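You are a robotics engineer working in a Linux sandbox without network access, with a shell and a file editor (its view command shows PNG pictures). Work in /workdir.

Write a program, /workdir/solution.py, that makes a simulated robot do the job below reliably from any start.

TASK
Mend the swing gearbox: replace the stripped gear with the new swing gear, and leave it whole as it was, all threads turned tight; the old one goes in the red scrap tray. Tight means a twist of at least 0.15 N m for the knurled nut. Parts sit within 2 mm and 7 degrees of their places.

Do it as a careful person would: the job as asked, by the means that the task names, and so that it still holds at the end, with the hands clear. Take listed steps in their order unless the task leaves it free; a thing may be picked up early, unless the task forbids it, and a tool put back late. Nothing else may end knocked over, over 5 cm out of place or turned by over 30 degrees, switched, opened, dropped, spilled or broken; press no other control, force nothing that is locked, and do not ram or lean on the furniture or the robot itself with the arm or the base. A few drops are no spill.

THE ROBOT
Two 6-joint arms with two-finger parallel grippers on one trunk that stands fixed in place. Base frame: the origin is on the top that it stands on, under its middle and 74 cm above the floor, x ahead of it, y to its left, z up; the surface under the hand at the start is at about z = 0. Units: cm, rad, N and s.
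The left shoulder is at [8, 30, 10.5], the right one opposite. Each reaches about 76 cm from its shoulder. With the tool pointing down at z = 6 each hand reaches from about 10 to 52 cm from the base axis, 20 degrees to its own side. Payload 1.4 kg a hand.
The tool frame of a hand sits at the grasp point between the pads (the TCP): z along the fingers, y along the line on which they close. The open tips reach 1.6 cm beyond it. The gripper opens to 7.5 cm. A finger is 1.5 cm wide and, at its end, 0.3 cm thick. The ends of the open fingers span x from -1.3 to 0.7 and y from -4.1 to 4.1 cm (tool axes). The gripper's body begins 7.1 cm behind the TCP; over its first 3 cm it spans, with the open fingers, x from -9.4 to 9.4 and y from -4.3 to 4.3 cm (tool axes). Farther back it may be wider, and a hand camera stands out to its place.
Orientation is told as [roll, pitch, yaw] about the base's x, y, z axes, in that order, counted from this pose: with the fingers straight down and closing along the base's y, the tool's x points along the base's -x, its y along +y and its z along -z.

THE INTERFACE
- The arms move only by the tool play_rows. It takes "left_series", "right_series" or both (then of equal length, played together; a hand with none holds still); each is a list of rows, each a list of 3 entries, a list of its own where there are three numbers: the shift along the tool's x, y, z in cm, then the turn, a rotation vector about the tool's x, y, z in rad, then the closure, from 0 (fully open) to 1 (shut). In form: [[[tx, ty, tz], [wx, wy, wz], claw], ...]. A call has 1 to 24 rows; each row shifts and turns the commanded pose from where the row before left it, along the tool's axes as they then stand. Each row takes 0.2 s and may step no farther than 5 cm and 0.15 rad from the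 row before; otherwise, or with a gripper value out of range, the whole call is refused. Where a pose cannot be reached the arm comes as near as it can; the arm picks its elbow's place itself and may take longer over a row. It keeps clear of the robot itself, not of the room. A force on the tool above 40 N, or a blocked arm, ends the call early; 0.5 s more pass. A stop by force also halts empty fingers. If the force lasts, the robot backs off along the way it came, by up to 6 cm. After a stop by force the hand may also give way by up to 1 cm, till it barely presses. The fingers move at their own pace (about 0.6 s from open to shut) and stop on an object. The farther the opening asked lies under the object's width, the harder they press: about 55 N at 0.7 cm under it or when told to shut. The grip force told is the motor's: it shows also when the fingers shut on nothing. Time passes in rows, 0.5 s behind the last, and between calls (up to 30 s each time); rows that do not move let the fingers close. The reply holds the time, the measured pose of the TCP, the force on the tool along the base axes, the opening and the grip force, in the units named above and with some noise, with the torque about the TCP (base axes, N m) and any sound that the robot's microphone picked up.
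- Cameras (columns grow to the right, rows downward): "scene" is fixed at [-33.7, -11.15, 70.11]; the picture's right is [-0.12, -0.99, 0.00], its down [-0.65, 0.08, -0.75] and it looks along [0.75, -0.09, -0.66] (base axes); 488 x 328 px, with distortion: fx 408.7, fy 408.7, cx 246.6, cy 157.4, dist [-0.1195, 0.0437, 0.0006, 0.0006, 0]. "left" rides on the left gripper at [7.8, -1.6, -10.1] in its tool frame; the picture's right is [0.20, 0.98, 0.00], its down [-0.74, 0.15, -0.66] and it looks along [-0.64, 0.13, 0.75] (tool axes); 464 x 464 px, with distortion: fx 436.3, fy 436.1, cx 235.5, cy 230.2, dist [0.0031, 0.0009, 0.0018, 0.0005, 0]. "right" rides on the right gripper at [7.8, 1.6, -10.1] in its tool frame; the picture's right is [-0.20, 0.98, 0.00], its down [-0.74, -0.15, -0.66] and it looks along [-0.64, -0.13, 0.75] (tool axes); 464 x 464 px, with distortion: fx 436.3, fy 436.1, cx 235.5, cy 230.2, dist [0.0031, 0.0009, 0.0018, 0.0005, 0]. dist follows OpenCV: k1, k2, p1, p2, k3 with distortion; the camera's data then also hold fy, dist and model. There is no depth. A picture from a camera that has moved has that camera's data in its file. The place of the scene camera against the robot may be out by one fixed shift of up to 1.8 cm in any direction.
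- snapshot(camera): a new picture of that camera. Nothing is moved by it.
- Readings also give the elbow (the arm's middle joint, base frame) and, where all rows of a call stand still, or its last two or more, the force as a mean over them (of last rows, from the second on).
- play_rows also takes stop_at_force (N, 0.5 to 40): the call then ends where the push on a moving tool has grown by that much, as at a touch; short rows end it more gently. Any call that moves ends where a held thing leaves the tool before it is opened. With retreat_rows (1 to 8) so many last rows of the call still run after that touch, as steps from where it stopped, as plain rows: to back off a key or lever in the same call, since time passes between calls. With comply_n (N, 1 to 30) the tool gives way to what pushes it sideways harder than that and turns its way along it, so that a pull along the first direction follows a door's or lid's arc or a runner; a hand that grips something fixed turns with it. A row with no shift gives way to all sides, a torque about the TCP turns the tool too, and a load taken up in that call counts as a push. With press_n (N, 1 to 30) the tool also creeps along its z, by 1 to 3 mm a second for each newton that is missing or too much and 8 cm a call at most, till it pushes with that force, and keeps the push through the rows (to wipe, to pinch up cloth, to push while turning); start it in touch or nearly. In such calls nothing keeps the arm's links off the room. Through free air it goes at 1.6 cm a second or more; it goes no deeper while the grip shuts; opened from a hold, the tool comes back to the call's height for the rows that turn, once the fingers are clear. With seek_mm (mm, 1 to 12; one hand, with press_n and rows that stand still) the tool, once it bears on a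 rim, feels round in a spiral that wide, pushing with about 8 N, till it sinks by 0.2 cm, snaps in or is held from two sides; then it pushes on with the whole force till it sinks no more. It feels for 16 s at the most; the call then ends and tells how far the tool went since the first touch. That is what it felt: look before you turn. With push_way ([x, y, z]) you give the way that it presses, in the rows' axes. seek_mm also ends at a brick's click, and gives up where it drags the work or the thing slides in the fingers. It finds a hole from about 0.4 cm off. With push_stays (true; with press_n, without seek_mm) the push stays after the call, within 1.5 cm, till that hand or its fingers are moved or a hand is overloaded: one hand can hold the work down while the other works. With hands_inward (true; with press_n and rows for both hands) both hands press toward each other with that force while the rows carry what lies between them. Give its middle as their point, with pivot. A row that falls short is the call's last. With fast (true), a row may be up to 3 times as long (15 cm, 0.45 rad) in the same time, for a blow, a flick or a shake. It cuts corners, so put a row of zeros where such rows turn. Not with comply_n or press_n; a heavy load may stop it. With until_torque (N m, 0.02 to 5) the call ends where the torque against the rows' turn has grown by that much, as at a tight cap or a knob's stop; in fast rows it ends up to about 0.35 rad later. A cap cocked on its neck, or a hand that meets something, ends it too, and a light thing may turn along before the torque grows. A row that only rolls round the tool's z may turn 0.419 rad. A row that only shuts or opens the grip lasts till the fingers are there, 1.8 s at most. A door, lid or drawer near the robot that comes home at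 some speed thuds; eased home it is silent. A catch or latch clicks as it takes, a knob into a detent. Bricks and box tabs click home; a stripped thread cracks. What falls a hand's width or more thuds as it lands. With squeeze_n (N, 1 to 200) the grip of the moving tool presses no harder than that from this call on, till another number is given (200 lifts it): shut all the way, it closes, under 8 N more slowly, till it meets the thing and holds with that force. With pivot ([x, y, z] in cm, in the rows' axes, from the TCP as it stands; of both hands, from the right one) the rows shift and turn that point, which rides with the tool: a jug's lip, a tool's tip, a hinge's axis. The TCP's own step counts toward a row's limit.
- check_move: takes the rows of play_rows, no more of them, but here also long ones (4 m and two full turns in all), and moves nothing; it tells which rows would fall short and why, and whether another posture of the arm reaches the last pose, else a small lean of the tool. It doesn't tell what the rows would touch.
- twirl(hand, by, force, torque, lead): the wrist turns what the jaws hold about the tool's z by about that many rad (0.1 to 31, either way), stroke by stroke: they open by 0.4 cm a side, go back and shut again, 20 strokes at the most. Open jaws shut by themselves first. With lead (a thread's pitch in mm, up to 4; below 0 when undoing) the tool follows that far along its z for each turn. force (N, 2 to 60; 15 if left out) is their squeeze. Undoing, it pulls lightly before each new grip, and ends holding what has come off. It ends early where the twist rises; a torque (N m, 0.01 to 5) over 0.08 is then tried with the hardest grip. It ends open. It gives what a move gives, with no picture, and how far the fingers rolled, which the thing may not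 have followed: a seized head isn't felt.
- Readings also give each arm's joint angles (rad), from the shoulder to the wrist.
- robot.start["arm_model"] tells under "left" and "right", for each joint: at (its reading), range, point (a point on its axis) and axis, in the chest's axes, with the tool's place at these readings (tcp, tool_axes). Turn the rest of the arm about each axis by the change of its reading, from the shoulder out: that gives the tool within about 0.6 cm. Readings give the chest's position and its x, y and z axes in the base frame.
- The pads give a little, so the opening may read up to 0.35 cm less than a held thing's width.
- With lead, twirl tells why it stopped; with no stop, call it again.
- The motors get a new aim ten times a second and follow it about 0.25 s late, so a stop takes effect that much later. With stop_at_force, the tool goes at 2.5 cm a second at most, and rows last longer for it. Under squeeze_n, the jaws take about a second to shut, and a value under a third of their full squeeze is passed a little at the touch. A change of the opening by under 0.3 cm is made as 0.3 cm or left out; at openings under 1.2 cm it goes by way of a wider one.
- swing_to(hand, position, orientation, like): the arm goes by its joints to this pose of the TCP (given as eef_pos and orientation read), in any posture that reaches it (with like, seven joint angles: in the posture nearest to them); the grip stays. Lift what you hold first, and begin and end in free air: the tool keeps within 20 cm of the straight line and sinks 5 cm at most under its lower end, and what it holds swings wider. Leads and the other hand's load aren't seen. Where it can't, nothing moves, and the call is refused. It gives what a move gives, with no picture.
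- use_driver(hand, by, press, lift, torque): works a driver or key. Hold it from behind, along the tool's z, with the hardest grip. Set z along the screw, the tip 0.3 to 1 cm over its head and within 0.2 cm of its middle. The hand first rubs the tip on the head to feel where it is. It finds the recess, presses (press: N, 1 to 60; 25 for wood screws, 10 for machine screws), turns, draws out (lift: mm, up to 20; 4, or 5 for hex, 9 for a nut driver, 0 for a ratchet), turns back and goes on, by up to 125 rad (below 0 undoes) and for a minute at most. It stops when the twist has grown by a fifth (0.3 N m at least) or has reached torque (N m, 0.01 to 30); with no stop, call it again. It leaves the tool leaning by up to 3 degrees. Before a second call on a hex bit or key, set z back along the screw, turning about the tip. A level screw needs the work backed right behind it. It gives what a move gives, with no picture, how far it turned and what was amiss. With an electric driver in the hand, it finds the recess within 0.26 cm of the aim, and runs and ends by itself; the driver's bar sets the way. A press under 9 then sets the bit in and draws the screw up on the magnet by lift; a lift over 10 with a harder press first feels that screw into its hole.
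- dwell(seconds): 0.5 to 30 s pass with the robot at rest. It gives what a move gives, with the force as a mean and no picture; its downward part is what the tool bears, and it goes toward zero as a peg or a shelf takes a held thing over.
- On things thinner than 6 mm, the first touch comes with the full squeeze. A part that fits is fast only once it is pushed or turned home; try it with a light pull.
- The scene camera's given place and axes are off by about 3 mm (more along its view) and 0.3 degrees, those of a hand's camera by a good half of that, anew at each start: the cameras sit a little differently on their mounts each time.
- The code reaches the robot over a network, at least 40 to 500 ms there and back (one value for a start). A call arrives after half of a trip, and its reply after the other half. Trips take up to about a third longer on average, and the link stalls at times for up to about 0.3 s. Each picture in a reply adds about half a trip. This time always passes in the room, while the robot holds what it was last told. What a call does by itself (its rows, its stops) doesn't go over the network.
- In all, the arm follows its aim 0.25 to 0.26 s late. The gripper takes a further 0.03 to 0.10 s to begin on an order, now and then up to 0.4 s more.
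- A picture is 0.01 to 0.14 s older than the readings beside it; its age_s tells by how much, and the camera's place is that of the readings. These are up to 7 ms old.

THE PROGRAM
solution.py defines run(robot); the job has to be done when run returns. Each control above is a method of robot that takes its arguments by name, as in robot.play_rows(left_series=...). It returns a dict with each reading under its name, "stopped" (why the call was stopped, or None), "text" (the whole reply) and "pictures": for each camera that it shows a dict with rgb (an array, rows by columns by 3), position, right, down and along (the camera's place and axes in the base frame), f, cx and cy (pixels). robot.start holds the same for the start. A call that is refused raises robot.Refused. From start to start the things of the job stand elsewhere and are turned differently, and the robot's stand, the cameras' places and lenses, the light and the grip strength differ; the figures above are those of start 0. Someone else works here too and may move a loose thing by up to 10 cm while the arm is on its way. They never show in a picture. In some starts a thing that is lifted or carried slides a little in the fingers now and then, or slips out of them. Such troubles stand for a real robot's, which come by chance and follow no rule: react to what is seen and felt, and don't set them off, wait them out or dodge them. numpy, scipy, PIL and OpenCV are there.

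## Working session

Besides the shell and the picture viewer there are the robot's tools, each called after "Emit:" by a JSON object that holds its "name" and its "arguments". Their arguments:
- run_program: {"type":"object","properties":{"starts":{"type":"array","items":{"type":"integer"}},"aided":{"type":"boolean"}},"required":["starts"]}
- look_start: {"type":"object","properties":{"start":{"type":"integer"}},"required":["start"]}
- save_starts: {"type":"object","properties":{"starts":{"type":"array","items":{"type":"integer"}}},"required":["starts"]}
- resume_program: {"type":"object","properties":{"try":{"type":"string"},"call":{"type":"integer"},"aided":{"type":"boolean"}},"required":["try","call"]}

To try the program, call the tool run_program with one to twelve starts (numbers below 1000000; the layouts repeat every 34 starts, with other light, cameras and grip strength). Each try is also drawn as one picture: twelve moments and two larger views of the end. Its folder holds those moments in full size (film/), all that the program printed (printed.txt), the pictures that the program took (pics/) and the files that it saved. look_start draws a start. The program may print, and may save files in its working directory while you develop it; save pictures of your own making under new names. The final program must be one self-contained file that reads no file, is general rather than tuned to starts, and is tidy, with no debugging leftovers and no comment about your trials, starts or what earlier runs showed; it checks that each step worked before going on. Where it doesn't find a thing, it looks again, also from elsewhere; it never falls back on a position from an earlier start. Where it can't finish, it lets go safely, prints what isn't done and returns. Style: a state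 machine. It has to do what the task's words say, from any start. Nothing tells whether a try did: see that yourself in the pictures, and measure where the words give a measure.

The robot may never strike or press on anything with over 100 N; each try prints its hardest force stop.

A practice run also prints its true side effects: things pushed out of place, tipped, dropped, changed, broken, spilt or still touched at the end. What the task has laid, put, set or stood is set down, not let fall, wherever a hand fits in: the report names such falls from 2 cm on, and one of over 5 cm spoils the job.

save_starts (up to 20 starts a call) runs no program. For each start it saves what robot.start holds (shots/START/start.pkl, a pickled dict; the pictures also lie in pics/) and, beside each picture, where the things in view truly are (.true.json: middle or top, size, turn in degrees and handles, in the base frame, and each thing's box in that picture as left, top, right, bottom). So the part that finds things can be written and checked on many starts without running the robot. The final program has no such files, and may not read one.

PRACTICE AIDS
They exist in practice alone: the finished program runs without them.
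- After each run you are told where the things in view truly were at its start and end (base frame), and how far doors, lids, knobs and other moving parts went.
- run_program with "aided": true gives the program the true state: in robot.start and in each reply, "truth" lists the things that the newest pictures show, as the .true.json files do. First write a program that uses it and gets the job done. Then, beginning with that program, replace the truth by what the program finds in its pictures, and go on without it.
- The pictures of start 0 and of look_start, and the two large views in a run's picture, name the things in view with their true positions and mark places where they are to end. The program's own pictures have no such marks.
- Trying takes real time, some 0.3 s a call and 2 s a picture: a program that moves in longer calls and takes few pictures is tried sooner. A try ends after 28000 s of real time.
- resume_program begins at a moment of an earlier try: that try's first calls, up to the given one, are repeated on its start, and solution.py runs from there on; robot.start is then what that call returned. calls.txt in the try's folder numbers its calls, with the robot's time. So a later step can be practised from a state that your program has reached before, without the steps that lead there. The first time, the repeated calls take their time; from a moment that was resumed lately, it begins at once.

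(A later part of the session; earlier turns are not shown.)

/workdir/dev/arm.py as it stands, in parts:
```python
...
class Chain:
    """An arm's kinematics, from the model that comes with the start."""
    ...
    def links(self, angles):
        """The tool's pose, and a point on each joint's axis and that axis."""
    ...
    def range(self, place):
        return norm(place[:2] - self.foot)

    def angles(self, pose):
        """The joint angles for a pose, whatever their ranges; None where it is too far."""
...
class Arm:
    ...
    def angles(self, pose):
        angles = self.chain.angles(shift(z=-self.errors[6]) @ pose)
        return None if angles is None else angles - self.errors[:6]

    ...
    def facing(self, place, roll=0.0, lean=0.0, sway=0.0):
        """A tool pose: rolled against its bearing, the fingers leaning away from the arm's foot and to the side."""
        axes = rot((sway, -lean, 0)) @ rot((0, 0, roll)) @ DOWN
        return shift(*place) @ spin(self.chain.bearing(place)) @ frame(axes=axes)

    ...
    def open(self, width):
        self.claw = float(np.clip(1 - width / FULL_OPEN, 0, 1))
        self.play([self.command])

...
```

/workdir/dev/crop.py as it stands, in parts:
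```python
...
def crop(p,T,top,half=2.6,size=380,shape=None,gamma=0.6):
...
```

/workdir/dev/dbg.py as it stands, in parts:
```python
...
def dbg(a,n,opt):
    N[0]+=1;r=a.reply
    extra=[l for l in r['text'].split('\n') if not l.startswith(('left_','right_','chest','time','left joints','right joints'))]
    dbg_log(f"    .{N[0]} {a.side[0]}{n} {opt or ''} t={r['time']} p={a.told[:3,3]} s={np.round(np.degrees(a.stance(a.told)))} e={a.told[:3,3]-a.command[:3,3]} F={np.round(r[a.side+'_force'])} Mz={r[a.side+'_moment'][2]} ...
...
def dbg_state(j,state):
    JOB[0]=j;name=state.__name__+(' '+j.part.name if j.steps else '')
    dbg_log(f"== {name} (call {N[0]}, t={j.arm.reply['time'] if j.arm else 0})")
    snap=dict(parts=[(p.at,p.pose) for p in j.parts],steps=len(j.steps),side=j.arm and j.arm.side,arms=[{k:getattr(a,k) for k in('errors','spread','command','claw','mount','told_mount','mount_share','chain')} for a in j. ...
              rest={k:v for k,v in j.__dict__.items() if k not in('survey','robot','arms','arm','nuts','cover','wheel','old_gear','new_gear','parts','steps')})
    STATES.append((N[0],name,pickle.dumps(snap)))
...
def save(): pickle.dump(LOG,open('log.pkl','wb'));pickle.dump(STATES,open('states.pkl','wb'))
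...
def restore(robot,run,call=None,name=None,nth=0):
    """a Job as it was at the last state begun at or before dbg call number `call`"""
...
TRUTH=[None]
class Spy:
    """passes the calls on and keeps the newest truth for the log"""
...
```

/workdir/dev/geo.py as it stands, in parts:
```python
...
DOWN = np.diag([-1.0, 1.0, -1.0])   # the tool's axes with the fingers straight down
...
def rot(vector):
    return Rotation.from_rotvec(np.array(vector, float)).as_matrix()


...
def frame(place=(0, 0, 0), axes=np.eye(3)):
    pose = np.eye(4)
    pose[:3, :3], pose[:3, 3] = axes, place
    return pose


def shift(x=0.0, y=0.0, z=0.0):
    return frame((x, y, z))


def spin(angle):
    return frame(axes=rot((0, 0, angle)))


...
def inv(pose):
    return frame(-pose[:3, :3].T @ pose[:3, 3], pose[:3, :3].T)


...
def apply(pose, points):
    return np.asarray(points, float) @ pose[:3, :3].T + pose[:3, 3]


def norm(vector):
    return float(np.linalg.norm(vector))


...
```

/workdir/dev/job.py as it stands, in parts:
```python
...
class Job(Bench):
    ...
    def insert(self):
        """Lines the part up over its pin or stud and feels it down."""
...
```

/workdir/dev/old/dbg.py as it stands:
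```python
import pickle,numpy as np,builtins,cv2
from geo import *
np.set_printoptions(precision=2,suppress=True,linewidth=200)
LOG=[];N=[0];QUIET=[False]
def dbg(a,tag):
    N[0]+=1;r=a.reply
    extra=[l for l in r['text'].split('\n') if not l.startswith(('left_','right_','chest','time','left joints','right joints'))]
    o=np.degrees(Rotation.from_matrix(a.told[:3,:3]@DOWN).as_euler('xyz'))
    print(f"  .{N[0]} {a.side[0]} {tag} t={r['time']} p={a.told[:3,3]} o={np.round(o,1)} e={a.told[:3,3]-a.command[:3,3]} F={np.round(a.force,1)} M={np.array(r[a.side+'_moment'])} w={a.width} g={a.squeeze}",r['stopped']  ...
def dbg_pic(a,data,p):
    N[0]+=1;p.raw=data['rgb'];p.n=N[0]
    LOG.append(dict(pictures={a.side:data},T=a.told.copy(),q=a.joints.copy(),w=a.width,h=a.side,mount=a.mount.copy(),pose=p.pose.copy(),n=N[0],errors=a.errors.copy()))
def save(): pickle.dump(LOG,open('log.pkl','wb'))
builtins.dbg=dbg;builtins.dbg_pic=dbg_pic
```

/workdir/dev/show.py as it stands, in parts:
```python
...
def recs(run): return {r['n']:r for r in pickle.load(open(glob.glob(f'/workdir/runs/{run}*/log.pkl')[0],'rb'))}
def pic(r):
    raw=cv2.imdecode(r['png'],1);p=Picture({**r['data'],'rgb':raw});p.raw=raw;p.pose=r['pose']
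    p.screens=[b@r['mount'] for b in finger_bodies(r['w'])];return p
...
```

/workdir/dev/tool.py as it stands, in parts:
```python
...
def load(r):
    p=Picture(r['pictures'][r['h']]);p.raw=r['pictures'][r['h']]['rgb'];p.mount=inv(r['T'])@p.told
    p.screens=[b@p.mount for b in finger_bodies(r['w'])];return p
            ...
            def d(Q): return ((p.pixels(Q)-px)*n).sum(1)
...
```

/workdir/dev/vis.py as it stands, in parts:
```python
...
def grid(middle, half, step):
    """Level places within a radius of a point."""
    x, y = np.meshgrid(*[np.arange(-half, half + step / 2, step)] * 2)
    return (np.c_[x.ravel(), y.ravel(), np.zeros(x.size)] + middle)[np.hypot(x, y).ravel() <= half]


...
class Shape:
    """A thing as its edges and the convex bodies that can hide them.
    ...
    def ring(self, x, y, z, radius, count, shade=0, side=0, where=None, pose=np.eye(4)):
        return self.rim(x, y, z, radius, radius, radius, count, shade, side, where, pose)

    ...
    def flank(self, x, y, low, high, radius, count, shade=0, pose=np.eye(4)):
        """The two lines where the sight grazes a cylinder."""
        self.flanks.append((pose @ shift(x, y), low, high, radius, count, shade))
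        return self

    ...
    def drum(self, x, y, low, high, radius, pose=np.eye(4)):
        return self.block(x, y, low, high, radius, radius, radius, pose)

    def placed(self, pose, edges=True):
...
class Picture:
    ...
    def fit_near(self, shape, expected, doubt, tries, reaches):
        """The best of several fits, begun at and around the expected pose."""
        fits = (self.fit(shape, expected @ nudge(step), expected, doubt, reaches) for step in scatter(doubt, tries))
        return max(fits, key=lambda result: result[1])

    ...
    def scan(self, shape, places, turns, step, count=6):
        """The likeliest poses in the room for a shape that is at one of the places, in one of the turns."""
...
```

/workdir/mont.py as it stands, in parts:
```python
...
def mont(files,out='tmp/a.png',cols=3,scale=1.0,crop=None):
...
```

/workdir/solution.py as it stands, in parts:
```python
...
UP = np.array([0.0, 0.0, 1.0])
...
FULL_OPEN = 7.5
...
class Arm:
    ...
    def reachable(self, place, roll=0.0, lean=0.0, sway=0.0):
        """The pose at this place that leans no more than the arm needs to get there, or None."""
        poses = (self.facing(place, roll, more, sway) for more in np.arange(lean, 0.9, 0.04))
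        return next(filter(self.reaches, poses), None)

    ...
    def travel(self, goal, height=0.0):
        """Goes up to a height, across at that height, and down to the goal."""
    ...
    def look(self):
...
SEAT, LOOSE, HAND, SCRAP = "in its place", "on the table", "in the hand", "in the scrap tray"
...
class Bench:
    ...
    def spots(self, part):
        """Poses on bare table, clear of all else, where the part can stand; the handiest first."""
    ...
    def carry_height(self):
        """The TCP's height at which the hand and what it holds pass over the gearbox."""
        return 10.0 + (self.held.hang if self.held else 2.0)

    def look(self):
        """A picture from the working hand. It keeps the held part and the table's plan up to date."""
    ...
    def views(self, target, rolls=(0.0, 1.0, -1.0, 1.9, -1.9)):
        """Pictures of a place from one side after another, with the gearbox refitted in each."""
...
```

View /workdir/tmp/a.png

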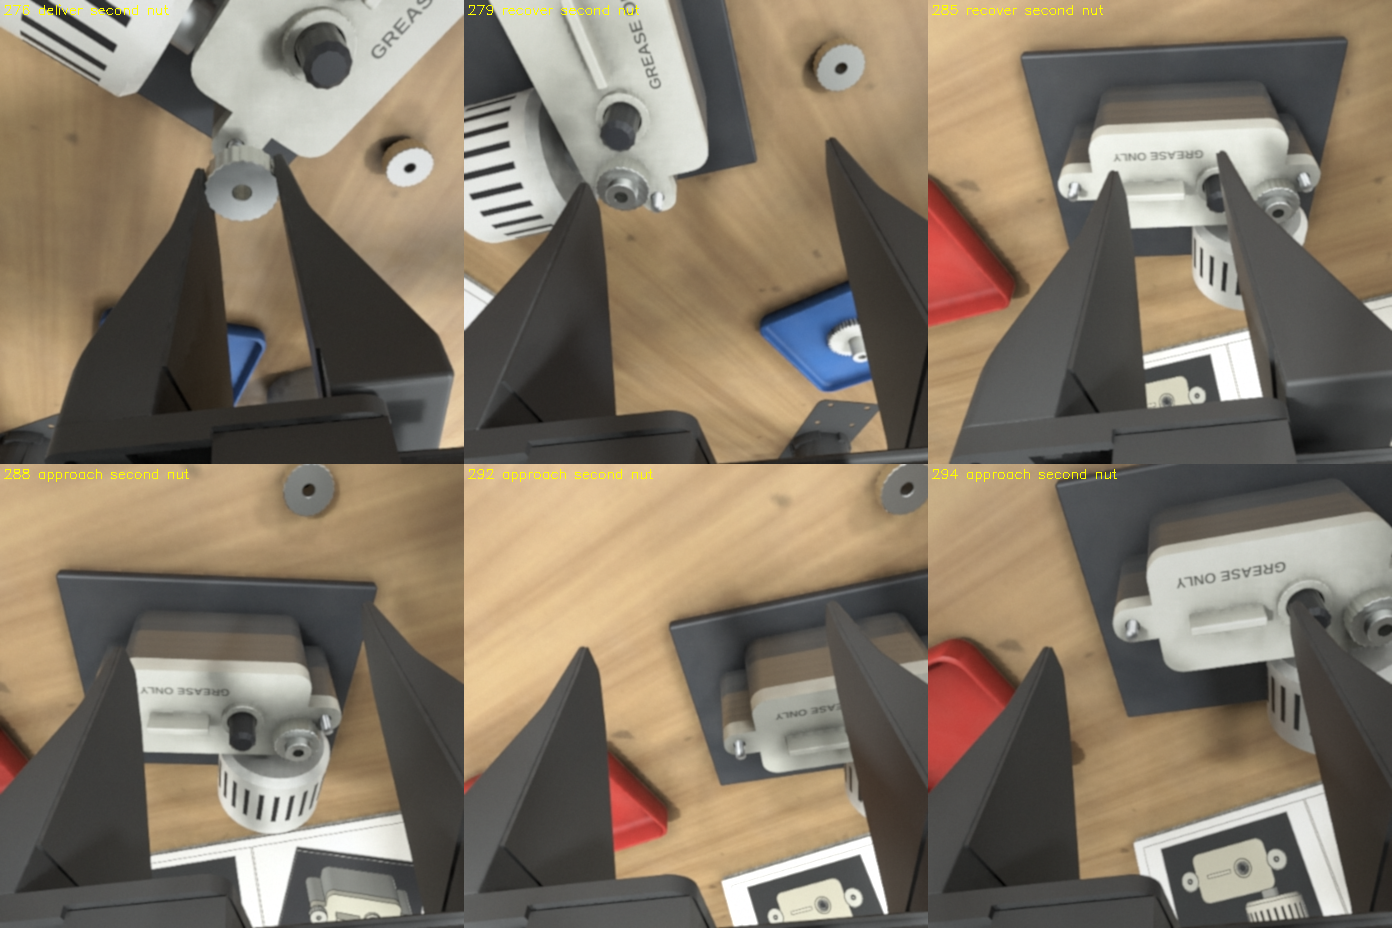

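```bash
cd /workdir && cat > tmp/t_self.py <<'E'
import sys,pickle,glob,re
sys.path.insert(0,'/workdir/dev')
import dbg
from parts import *
S=pickle.load(open('shots/0/start.pkl','rb'))
ch={s[0]:Chain(S,s) for s in('left','right')}
c=ch['l'];print(c.limits,c.points,c.axes,c.home)
class A(Arm):
    def __init__(s,c): s.chain=c;s.errors=np.zeros(10)
def dist(c,pose,pt):
    a=c.angles(pose)
    if a is None: return None
    _,P,_=c.links(a);u=P[2]-P[1];u/=norm(u);q=apply(pose,pt)-P[1]
    return np.r_[norm(q-u*(q@u)),q@u],a
res=[]
for f in sorted(glob.glob('runs/03[168]_*/log.txt')):
    seen=set()
    for l in open(f):
        m=re.match(r'    \.(\d+) ([lr])\d+ .*?p=\[(.*?)\] s=\[(.*?)\] e=\[(.*?)\]',l)
        if not m: continue
        p=np.array(m[3].split(),float);s=np.radians(np.array(m[4].split(),float));c=ch[m[2]]
        if c.range(p)>17: continue
        key=tuple(np.round(p))+tuple(np.round(s*10))
        if key in seen: continue
        seen.add(key)
        pose=A(c).facing(p,*s);d=dist(c,pose,(7.8,-1.6 if m[2]=='l' else 1.6,-10.1))
        res.append((d[0][0],f.split('/')[1],m[1],round(c.range(p),1),p[2],np.degrees(s),d[0][1].round(1),d[1],m[5],'leant' in l))
res.sort(key=lambda r:r[0])
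for r in res[:22]: print('%.1f'%r[0],*r[1:])
print(len(res))
E
python3 tmp/t_self.py; python3 dev/show.py 038_start135 497 499 501 -p
```

```text
[[-2.58  3.02]
 [-1.54  2.06]
 [ 0.78  3.05]
 [-1.54  1.54]
 [ 0.03  3.11]
 [-2.06  2.06]] [[ 6.   29.98  6.41]
 [ 8.   29.98 10.5 ]
 [19.37 29.99 34.33]
 [44.57 30.   35.43]
 [48.37 30.01 27.95]
 [44.35 30.   24.5 ]] [[ 0.    0.   -1.  ]
 [-0.    1.    0.  ]
 [-0.    1.    0.  ]
 [-0.    1.    0.  ]
 [ 1.    0.   -0.02]
 [ 0.02 -0.    1.  ]] [-0.    0.45  1.32  1.4   1.57  0.  ]
6.5 036_start123 546 10.6 12.09 [-2.  1. -2.] 9.7 [-0.32 -0.49  2.21  1.41  1.61  0.06] 0.2  0.02 0.03 False
6.5 036_start123 544 10.7 12.16 [-1.  1. -3.] 9.8 [-0.3  -0.49  2.2   1.41  1.62  0.07]  0.28 -0.04  0.1  False
7.4 038_start160 800 13.1 11.99 [-9. -4.  2.] 10.3 [ 0.81 -0.31  2.12  1.4   1.6  -0.09]  0.02 -0.11 -0.05 False
7.5 038_start160 798 13.2 12.06 [-9. -4.  3.] 10.4 [ 0.83 -0.31  2.12  1.4   1.62 -0.07]  0.05 -0.16  0.02 False
7.6 036_start123 556 15.5 2.49 [-14.   0.  -2.] 0.6 [-0.12 -0.21  2.42  0.93  1.61  0.22]  0.19 -0.09  0.27 False
7.6 038_start135 498 12.8 15.68 [-8. 19. -0.] 9.4 [ 0.55 -0.68  2.13  1.35  1.59 -0.09]  2.7  -1.17  0.83 True
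7.7 038_start133 578 12.6 12.0 [ 5. -5. -2.] 10.5 [ 0.5  -0.31  2.13  1.42  1.54  0.03] -0.18 -0.3  -0.13 False
7.7 038_start133 576 12.6 12.05 [ 5. -5. -3.] 10.6 [ 0.49 -0.31  2.12  1.42  1.52  0.02] -0.1  -0.34 -0.08 False
7.7 036_start123 554 15.5 3.23 [-14.   0.  -2.] 1.3 [-0.13 -0.22  2.4   0.97  1.61  0.22]  0.12 -0.01  0.38 False
7.9 036_start123 550 15.5 4.3 [-14.   1.  -2.] 2.0 [-0.12 -0.26  2.37  1.01  1.61  0.22] 0.13 0.06 0.23 False
7.9 036_start124 382 14.0 12.15 [-0.  2. -3.] 9.4 [-0.12 -0.37  2.13  1.35  1.52 -0.05]  0.18 -0.    0.01 False
7.9 031_start115 467 12.7 12.06 [-6. -3.  0.] 10.1 [ 0.23 -0.34  2.14  1.4   1.57  0.08] 0.15 0.03 0.07 False
7.9 038_start160 22 12.4 15.18 [-9.  3.  2.] 12.1 [-0.07 -0.44  2.05  1.48  1.61 -0.08] -0.13 -0.07 -0.21 False
7.9 036_start124 381 14.2 12.1 [ 0.  3. -3.] 9.1 [-0.03 -0.38  2.14  1.33  1.52 -0.05]  0.22 -0.05 -0.04 False
7.9 038_start160 20 12.5 15.31 [-9.  4.  2.] 12.1 [ 0.25 -0.45  2.05  1.47  1.61 -0.08] -0.12  0.02 -0.1  False
7.9 031_start103 529 12.5 14.72 [-4.  1. -1.] 12.1 [ 0.53 -0.4   2.05  1.47  1.55 -0.07] -0.01 -0.14  0.01 False
7.9 038_start160 988 12.4 15.38 [-9.  3.  2.] 12.3 [-0.6  -0.44  2.04  1.49  1.61 -0.08] -0.07 -0.06  0.   False
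7.9 036_start123 559 15.3 4.51 [-14.   0.  -2.] 2.4 [-0.12 -0.25  2.36  1.03  1.61  0.22]  0.03 -0.    0.02 False
8.0 038_start160 18 12.6 15.27 [-9.  3.  2.] 12.2 [ 0.56 -0.43  2.04  1.48  1.61 -0.08] -0.03  0.   -0.15 False
8.0 038_start160 24 12.5 15.29 [-9.  3.  2.] 12.2 [-0.38 -0.43  2.04  1.48  1.61 -0.08]  0.01 -0.07 -0.1  False
8.0 036_start126 20 12.5 15.28 [-8.  3.  2.] 12.2 [ 0.13 -0.43  2.04  1.48  1.61 -0.07] -0.06 -0.09 -0.13 False
8.0 036_start123 549 15.5 4.54 [-13.   0.  -2.] 2.4 [-0.12 -0.24  2.35  1.03  1.61  0.21]  0.08 -0.03  0.26 False
540
```

```bash
cd /workdir && python3 - <<'E'
import pickle,sys,json
sys.path.insert(0,'dev')
import dbg
L=pickle.load(open('runs/038_start159/log.pkl','rb'))
r=[r for r in L if r['n']==285][0]
print(json.dumps(r['truth'],default=str)[:2500])
E
ls runs/038_start135/film | head -20
```

```text
[{"name": "swing gear case", "centre": [33.7, -11.7, 3.8], "size": [17.0, 15.0, 7.6], "yaw": -66.0, "tilt": 0, "foot_top_z": [0.0, 7.6]}, {"name": "new swing gear", "centre": [10.8, 8.4, 1.5], "size": [4.4, 4.4, 2.2], "yaw": -45.0, "tilt": 0, "foot_top_z": [0.4, 2.6]}, {"name": "worm wheel", "centre": [30.5, -11.6, 5.6], "size": [3.4, 3.4, 5.2], "yaw": -66.0, "tilt": 0, "foot_top_z": [3.0, 8.2]}, {"name": "gearbox cover", "centre": [31.1, -12.9, 6.5], "size": [12.8, 5.6, 2.1], "yaw": -66.0, "tilt": 0, "foot_top_z": [5.4, 7.5]}, {"name": "knurled nut", "centre": [30.3, -8.6, 7.0], "size": [2.3, 2.2, 1.4], "yaw": -156.0, "tilt": 180, "foot_top_z": [6.3, 7.7]}, {"name": "knurled nut", "centre": [20.9, -13.2, 0.7], "size": [2.3, 2.2, 1.4], "yaw": 65.0, "tilt": 0, "foot_top_z": [0.0, 1.4]}, {"name": "red scrap tray", "centre": [48.7, -28.1, 1.2], "size": [13.0, 12.0, 2.4], "yaw": -50.0, "tilt": 0, "foot_top_z": [0.0, 2.4]}, {"name":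 "blue spares tray", "centre": [10.8, 8.4, 0.6], "size": [13.0, 12.0, 1.2], "yaw": -45.0, "tilt": 0, "foot_top_z": [0.0, 1.2]}, {"name": "gearbox leaflet", "centre": [52.3, 9.3, 13.3], "size": [42.0, 19.3, 26.5], "yaw": -46.0, "tilt": 0, "foot_top_z": [0.0, 26.5]}]
00_0s.png
01_37s.png
02_92s.png
03_134s.png
04_188s.png
05_262s.png
06_405s.png
07_557s.png
08_685s.png
09_802s.png
10_987s.png
11_1147s.png
```

```bash
cd /workdir && python3 - <<'E'
import sys;sys.path.insert(0,'/workdir/dev');sys.path.insert(0,'/workdir')
from show import *
from crop import crop
R=recs('038_start159');ims=[]
for n in (279,285,288,294,296,298,300,302):
    if n not in R: continue
    r=R[n];p=pic(r)
    T=inv(p.pose)@shift(30.3,-8.6,6.3)
    ims.append(crop(p,T,1.4,2.6,gamma=1.0))
mont(ims,out='tmp/a.png',cols=4)
E
```

```text
(no output)
```

View /workdir/tmp/a.png

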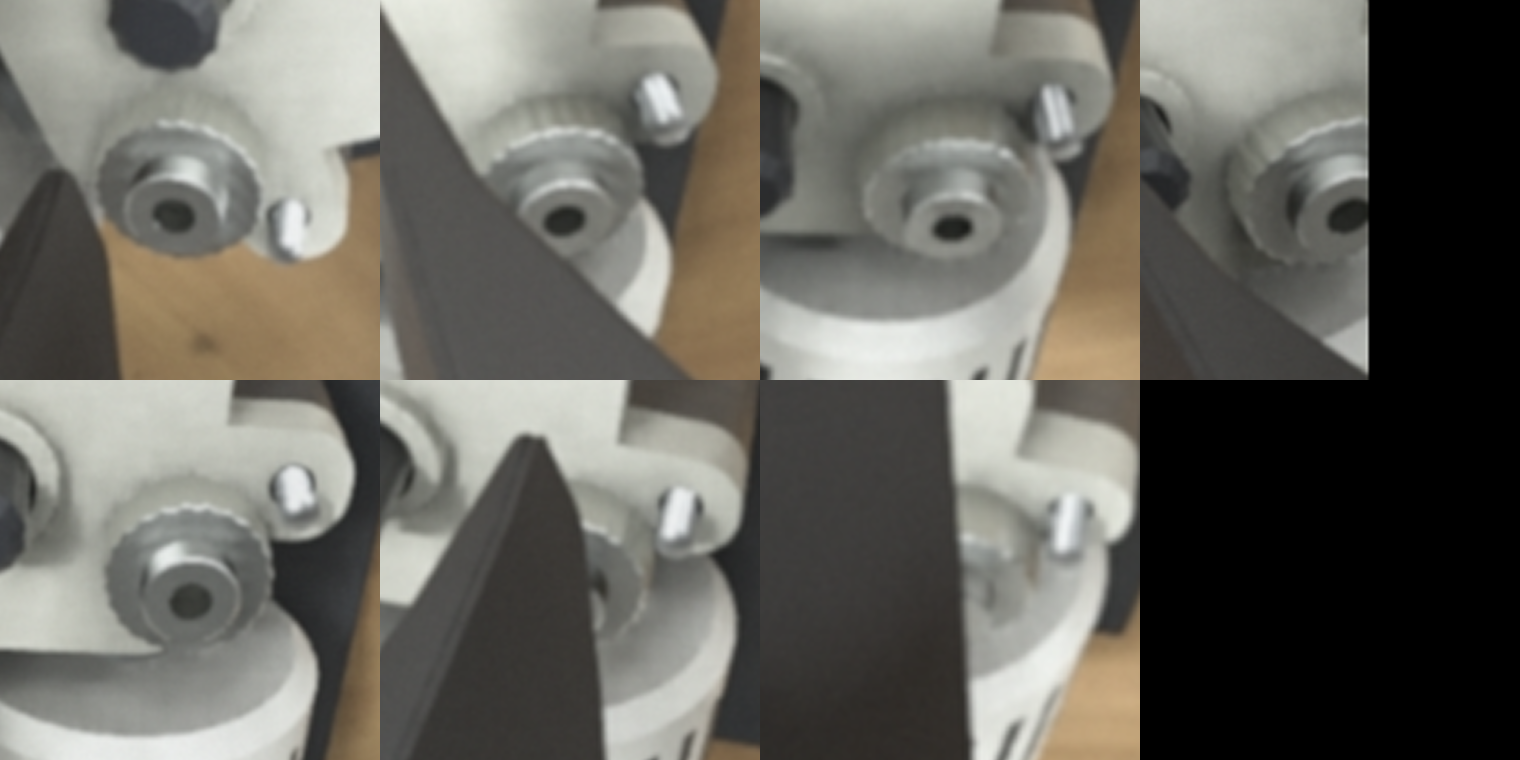

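```bash
cd /workdir && grep -n "^== \|^spot" runs/038_start162/log.txt | sed -n 20,50p; cat dev/exph.py; cat > tmp/e_drop.py <<'E'
import sys;sys.path.insert(0,'/workdir/dev')
import dbg,job,time
from job import *
def run(robot):
    j,_=dbg.restore(dbg.Spy(robot),'038_start162',None,'approach new gear')
    a=j.arm
    rng=np.random.default_rng(SEED)
    try:
        for part,name,lean in ((j.nuts[0],'knurled nut',0.7),(j.nuts[1],'knurled nut',0.4),(j.wheel,'worm wheel',0.2),(j.new_gear,'new swing gear',0.8),(j.cover,'gearbox cover',0.0)):
            j.steps=[(part,SEAT)]
            s=j.approach
            while s!=j.deliver:
                dbg_state(j,s);s=s()
            j.look()
            spot=next(j.spots(part))
            a.travel(a.reachable(spot[:3,3]+(j.carry_height()-1)*UP,rng.uniform(-1,1),lean),j.carry_height())
            a.open(FULL_OPEN);part.at,part.pose=LOOSE,shift(*spot[:3,3])
            next(j.views(spot[:3,3]))
            c=[t for t in dbg.TRUTH[0] if t['name']==name]
            if not c: print(name,'unseen');continue
            t=min(c,key=lambda t:norm(t['centre']-spot[:3,3]));print(t,spot[:3,3])
            part.pose=shift(*t['centre'][:2])
            for p in j.views(np.array(t['centre'])): print(p.n,end=' ')
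            print()
    finally: dbg.save()
E
(echo SEED=1; cat tmp/e_drop.py) > solution.py
```

```text
335:== grasp cover (call 278, t=406.2)
350:== lift cover (call 290, t=419.3)
352:== deliver cover (call 291, t=421.6)
354:== put_aside cover (call 292, t=421.6)
355:spot [ 30. -37.   0.] [-0.04  0.1  -0.  ]
368:== next_step cover (call 304, t=435.7)
369:== approach worm wheel (call 304, t=435.7)
370:== grasp worm wheel (call 304, t=435.7)
390:== lift worm wheel (call 321, t=454.1)
392:== deliver worm wheel (call 322, t=455.9)
394:== put_aside worm wheel (call 323, t=455.9)
395:spot [ 41. -24.   0.] [-0.01  0.12 -0.02]
409:== next_step worm wheel (call 336, t=470.9)
410:== approach stripped gear (call 336, t=470.9)
411:== grasp stripped gear (call 336, t=470.9)
442:== lift stripped gear (call 360, t=493.8)
444:== deliver stripped gear (call 361, t=495.8)
446:== scrap stripped gear (call 362, t=495.8)
464:== next_step stripped gear (call 378, t=514.3)
465:== approach new gear (call 378, t=514.3)
472:== grasp new gear (call 383, t=521.9)
498:== lift new gear (call 405, t=544.2)
500:== deliver new gear (call 406, t=545.9)
502:== insert new gear (call 407, t=545.9)
549:== check_seat new gear (call 444, t=583.6)
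555:== next_step new gear (call 447, t=586.8)
556:== approach worm wheel (call 447, t=586.8)
560:== grasp worm wheel (call 450, t=590.4)
581:== lift worm wheel (call 467, t=609.4)
583:== deliver worm wheel (call 468, t=611.0)
585:== insert worm wheel (call 469, t=611.0)
from job import *
def truth(robot,j,tag,name='knurled nut',near=None):
    a=j.arm;txt=a.reply['text'];mz=a.reply[a.side+'_moment'][2]
    r=robot.snapshot(camera=a.side);T=r['truth']
    at=j.where(j.part)[:3,3] if near is None else near
    c=[t for t in T if t['name']=='swing gear case'];n=sorted([t for t in T if t['name']==name],key=lambda t:norm(np.array(t['centre'])-at))
    yaw=(n[0]['yaw']-c[0]['yaw']+180)%360-180 if n and c else None
    print(tag,'| roll %.2f cmd %.2f'%(a.stance(a.told)[0],a.stance(a.command)[0]),'Mz',mz,'yaw',yaw,n and n[0]['centre'],c and c[0]['yaw'],'|',' '.join(l for l in txt.split('\n') if not l.startswith(('left','right','chest','time')))[:150])
```

Emit:
{"name": "resume_program", "arguments": {"try": "038_start162", "call": 379, "aided": true}}

```text
start 162: the program ran to its end; ended at 815 s after 193 calls; force stops 0; side effects: none; picture: runs/039_start162/film.png
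truly, at the start (base frame, cm): swing gear case middle [31.7, -14.7, 3.8], turned -28.0 degrees; new swing gear middle [20.3, 3.7, 1.5], turned -72.0 degrees; worm wheel middle [29.2, -16.6, 5.6], turned -28.0 degrees; gearbox cover middle [30.4, -17.2, 6.5], turned -28.0 degrees; knurled nut middle [25.5, -14.6, 7.0], turned -28.0 degrees; knurled nut middle [35.4, -19.9, 7.0], turned -28.0 degrees; scrap top [54.0, -25.7, 0.4], turned -37.0 degrees; red scrap tray middle [54.0, -25.7, 1.2], turned -37.0 degrees; gearbox leaflet middle [56.4, 5.7, 13.3], turned -34.0 degrees; blue spares tray middle [20.3, 3.7, 0.6], turned -72.0 degrees
truly, at the end (base frame, cm): swing gear case middle [31.7, -14.8, 3.8], turned -28.0 degrees; new swing gear middle [33.3, 1.0, 1.1], turned -31.0 degrees; worm wheel middle [46.9, -16.4, 1.3], turned 103.0 degrees; gearbox cover middle [28.0, -34.8, 1.1], turned -35.0 degrees; knurled nut middle [39.1, -29.0, 0.7], turned 152.0 degrees; knurled nut middle [26.2, -26.6, 0.7], turned -166.0 degrees; stripped gear middle [54.5, -24.7, 1.5], turned -72.0 degrees; scrap top [54.0, -25.7, 0.4], turned -37.0 degrees; red scrap tray middle [54.0, -25.7, 1.2], turned -37.0 degrees; blue spares tray middle [20.3, 3.7, 0.6], turned -72.0 degrees; gearbox leaflet middle [56.4, 5.7, 13.3], turned -34.0 degrees
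{'name': 'knurled nut', 'centre': [26.2, -26.6, 0.7], 'size': [2.3, 2.2, 1.4], 'yaw': -166.0, 'tilt': 180, 'foot_top_z': [0.0, 1.4]} [ 28. -26.   0.]
400 402 404 407 410 
{'name': 'knurled nut', 'centre': [39.1, -29.0, 0.7], 'size': [2.3, 2.2, 1.4], 'yaw': 152.0, 'tilt': 180, 'foot_top_z': [0.0, 1.4]} [ 33. -29.   0.]
435 437 439 442 445 
{'name': 'worm wheel', 'centre': [46.9, -16.4, 1.3], 'size': [3.4, 3.4, 5.2], 'yaw': 103.0, 'tilt': 107, 'foot_top_z': [-1.5, 4.2]} [ 42. -22.   0.]
469 471 473 476 479 
{'name': 'new swing gear', 'centre': [33.3, 1.0, 1.1], 'size': [4.4, 4.4, 2.2], 'yaw': -31.0, 'tilt': 0, 'foot_top_z': [0.0, 2.2]} [32.  0.  0.]
526 528 530 533 536 
{'name': 'gearbox cover', 'centre': [28.0, -34.8, 1.1], 'size': [12.8, 5.6, 2.1], 'yaw': -35.0, 'tilt': 0, 'foot_top_z': [0.0, 2.1]} [ 28. -35.   0.]
561 563 565 568 571
```

```bash
cd /workdir && cp tmp/solution_038.py tmp/keep.py && cat runs/039_start162/printed.txt | tail -12 && python3 - <<'E'
import sys;sys.path.insert(0,'/workdir/dev');sys.path.insert(0,'/workdir')
from show import *
from crop import crop
R=recs('039_start162');ims=[]
for ns,c,h in (((400,402,404,407,410),(26.2,-26.6,0),2.2),((435,437,439,442,445),(39.1,-29,0),2.2),((469,471,473,476,479),(46.9,-16.4,0.6),3.6)):
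    for n in ns:
        p=pic(R[n]);ims.append(crop(p,inv(p.pose)@shift(*c),1.4,h,300,gamma=0.8))
mont(ims,out='tmp/a.png',cols=5)
E
```

```text
{'name': 'knurled nut', 'centre': [26.2, -26.6, 0.7], 'size': [2.3, 2.2, 1.4], 'yaw': -166.0, 'tilt': 180, 'foot_top_z': [0.0, 1.4]} [ 28. -26.   0.]
400 402 404 407 410 
{'name': 'knurled nut', 'centre': [39.1, -29.0, 0.7], 'size': [2.3, 2.2, 1.4], 'yaw': 152.0, 'tilt': 180, 'foot_top_z': [0.0, 1.4]} [ 33. -29.   0.]
435 437 439 442 445 
{'name': 'worm wheel', 'centre': [46.9, -16.4, 1.3], 'size': [3.4, 3.4, 5.2], 'yaw': 103.0, 'tilt': 107, 'foot_top_z': [-1.5, 4.2]} [ 42. -22.   0.]
469 471 473 476 479 
{'name': 'new swing gear', 'centre': [33.3, 1.0, 1.1], 'size': [4.4, 4.4, 2.2], 'yaw': -31.0, 'tilt': 0, 'foot_top_z': [0.0, 2.2]} [32.  0.  0.]
526 528 530 533 536 
{'name': 'gearbox cover', 'centre': [28.0, -34.8, 1.1], 'size': [12.8, 5.6, 2.1], 'yaw': -35.0, 'tilt': 0, 'foot_top_z': [0.0, 2.1]} [ 28. -35.   0.]
561 563 565 568 571 
```

View /workdir/tmp/a.png

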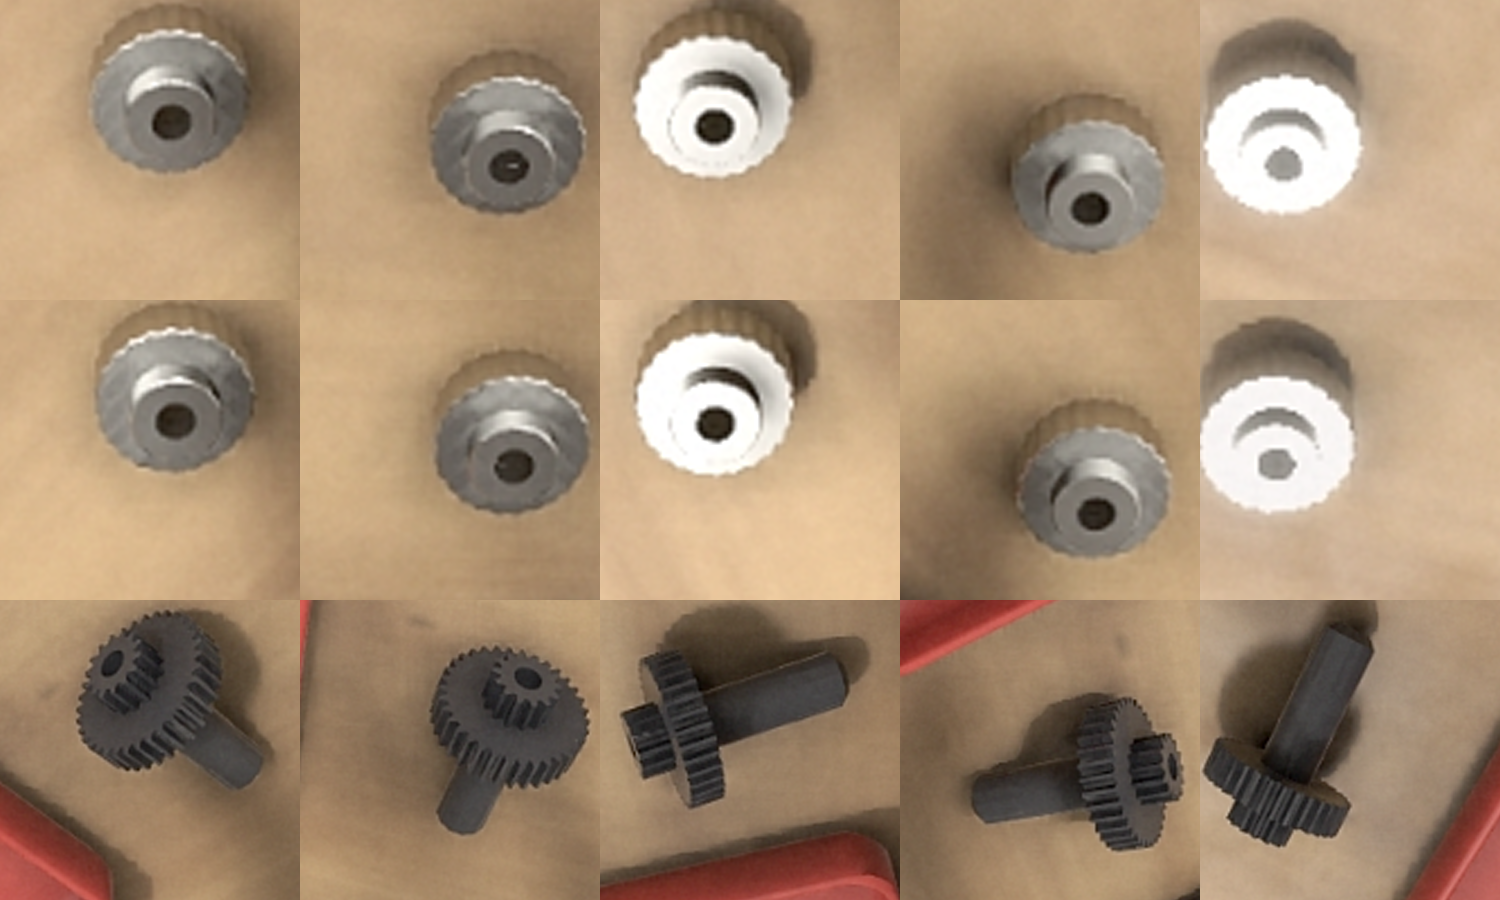

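```bash
cd /workdir && cat dev/ed.py && mkdir -p tmp/dev038 && cp dev/{geo,vis,models,arm,parts,bench,job}.py tmp/dev038/ && python3 - <<'E'
import sys;sys.path.insert(0,'dev')
from ed import *
open('dev/models.py','a').write('''

def round_shape(drums):
    """A turned part as seen from any side. A drum is a cylinder's radius, bottom and top."""
    shape = Shape().ring(0, 0, 0, 0.3, 12, -1, pose=frame(axes=DOWN))
    for radius, low, high in drums:
        shape.ring(0, 0, low, radius, int(24 * radius)).ring(0, 0, high, radius, int(24 * radius))
        shape.flank(0, 0, low, high, radius, int(5 * (high - low))).drum(0, 0, low, high, radius)
    return shape
''')
E
cat > tmp/t_find.py <<'E'
import sys,time;sys.path.insert(0,'/workdir/dev');sys.path.insert(0,'/workdir')
from show import *
from crop import crop
def turns(top):
    return [spin(way)@frame(axes=rot((0,t,0)))@shift(z=-top/2) for t in np.linspace(0,np.pi,7)
            for way in np.linspace(0,2*np.pi,max(1,round(12*np.sin(t))),endpoint=False)]
def nut(): return round_shape(((1.13,.53,1.4),(.63,0,.53))).ring(0,0,1.4,.29,12)
def wheel(): return round_shape(((.66,1.6,5.1),(1.72,.9,1.6),(.82,0,.9)))
if __name__=='__main__':
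    ims=[]
    for run,ns,c,sh,top in (('039',(400,402,404,407,410),(26.2,-26.6,0.7),nut(),1.4),('038_start159',(279,285,288,296,300),(30.3,-8.6,7),nut(),1.4),('039',(469,471,473,476,479),(46.9,-16.4,1.3),wheel(),5.2)):
        R=recs(run)
        for n in ns:
            p=pic(R[n]);t=time.time();pl=grid(np.array(c),5,0.3);res=[]
            for pose in p.scan(sh,pl,turns(top),0.3,6):
                mid=shift(z=top/2);base=inv(p.pose)@pose@mid
                s,q=p.fit_near(sh.placed(inv(mid)),base,[.5,.5,.5,.3,.3,.01],1,(7,5,4,3,2,2));res.append((q,s@inv(mid)))
            res.sort(key=lambda r:-r[0])
            print(n,'%.1fs'%(time.time()-t),*['%.2f %s %.0f |'%(q,(apply(p.pose@s,(0,0,top/2))-c).round(1),np.degrees(np.arccos((p.pose@s)[2,2]))) for q,s in res[:4]])
            ims.append(crop(p,res[0][1],top,1.8 if top<2 else 3.4,300,sh,0.8))
    mont(ims,out='tmp/a.png',cols=5)
E
python3 tmp/t_find.py
```

```text
def sub(path,old,new,count=1):
    p='/workdir/dev/'+path;s=open(p).read()
    assert s.count(old)>=1,('missing',old[:60])
    assert count!=1 or s.count(old)==1,('many',old[:60])
    open(p,'w').write(s.replace(old,new))
def between(path,start,end,new):
    p='/workdir/dev/'+path;s=open(p).read()
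    assert s.count(start)==1,('start',s.count(start),start);i=s.index(start);j=s.index(end,i+1) if end else len(s)
    open(p,'w').write(s[:i]+new+s[j:])
400 0.5s 0.72 [-0.9  0.2 -0.4] 7 | 0.70 [-1.1  0.3  0.2] 32 | 0.62 [-0.8  0.3 -0.1] 63 | 0.55 [-0.8  0.3 -0.1] 60 |
402 0.5s 0.82 [-0.8  0.2  0.2] 34 | 0.81 [-0.8  0.2 -0.3] 1 | 0.71 [-1.   0.2  0.1] 32 | 0.71 [-0.7  0.3 -0.4] 9 |
404 0.5s 0.62 [-0.8  0.2  0. ] 23 | 0.52 [-0.8  0.2 -0.1] 121 | 0.48 [-0.6  0.2 -0. ] 31 | 0.45 [-0.9  0.1  0. ] 30 |
407 0.5s 0.78 [-0.7  0.4 -0.1] 178 | 0.75 [-0.6  0.1  0.1] 28 | 0.64 [-0.7  0.4 -0.1] 66 | 0.47 [2.8 3.5 0.1] 58 |
410 0.5s 0.60 [-0.9  0.3  0. ] 27 | 0.59 [-1.1 -0.  -0.2] 60 | 0.52 [-0.9  0.3 -0.1] 120 | 0.52 [-0.9  0.3  0. ] 28 |
279 0.4s 0.52 [ 2.9 -2.3  0.1] 64 | 0.51 [ 3.2 -1.3  0. ] 116 | 0.49 [ 2.5 -2.2  0. ] 116 | 0.37 [ 0.4 -3.4 -0. ] 28 |
285 0.4s 0.53 [-2.2 -4.6 -0. ] 117 | 0.51 [-2.8 -0.2 -0. ] 90 | 0.48 [-2.7 -3.5 -0. ] 117 | 0.37 [-2.9 -3.4  0. ] 62 |
288 0.4s 0.59 [0.1 0.3 0.1] 35 | 0.55 [ 0.4  0.7 -0. ] 57 | 0.54 [ 0.7  0.5 -0.1] 54 | 0.44 [ 0.9  1.7 -0.1] 117 |
296 0.4s 0.53 [ 2.4 -1.7  0.2] 56 | 0.46 [ 0.4 -3.  -0.3] 30 | 0.37 [ 2.1 -1.9 -0.1] 120 | 0.36 [ 0.4 -2.8 -0. ] 114 |
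300 0.4s 0.55 [-1.1  1.5 -0.1] 99 | 0.54 [-4.1 -0.8  0. ] 90 | 0.50 [-1.2  0.9 -0.1] 82 | 0.50 [-2.3  1.  -0.1] 97 |
469 0.5s 0.54 [-1.3 -0.2 -0.2] 27 | 0.48 [-0.8 -3.1  0.1] 120 | 0.46 [-1.5 -4.1  0. ] 120 | 0.44 [ 0.6 -0.5  0.1] 119 |
471 0.4s 0.55 [-1.6 -0.5 -0. ] 33 | 0.48 [-1.2  0.   0.1] 25 | 0.44 [-1.6 -0.4  0. ] 149 | 0.43 [-2.  -0.2 -0. ] 147 |
473 0.5s 0.61 [-0.8  0.8 -0. ] 94 | 0.54 [-1.1  0.5  0.1] 113 | 0.54 [-1.1  0.4 -0.1] 60 | 0.50 [-2.   0.8 -0.2] 30 |
476 0.4s 0.51 [-1.1  0.   0.1] 28 | 0.49 [-4.2  1.3 -0. ] 129 | 0.48 [-1.8 -0.5  0. ] 30 | 0.48 [-1.2  0.6  0. ] 122 |
479 0.4s 0.49 [-0.9  1.2 -0.1] 31 | 0.46 [-1.5 -0.3  0. ] 34 | 0.44 [-1.3  0.2  0. ] 60 | 0.38 [-1.8 -0.1  0. ] 149 |
```

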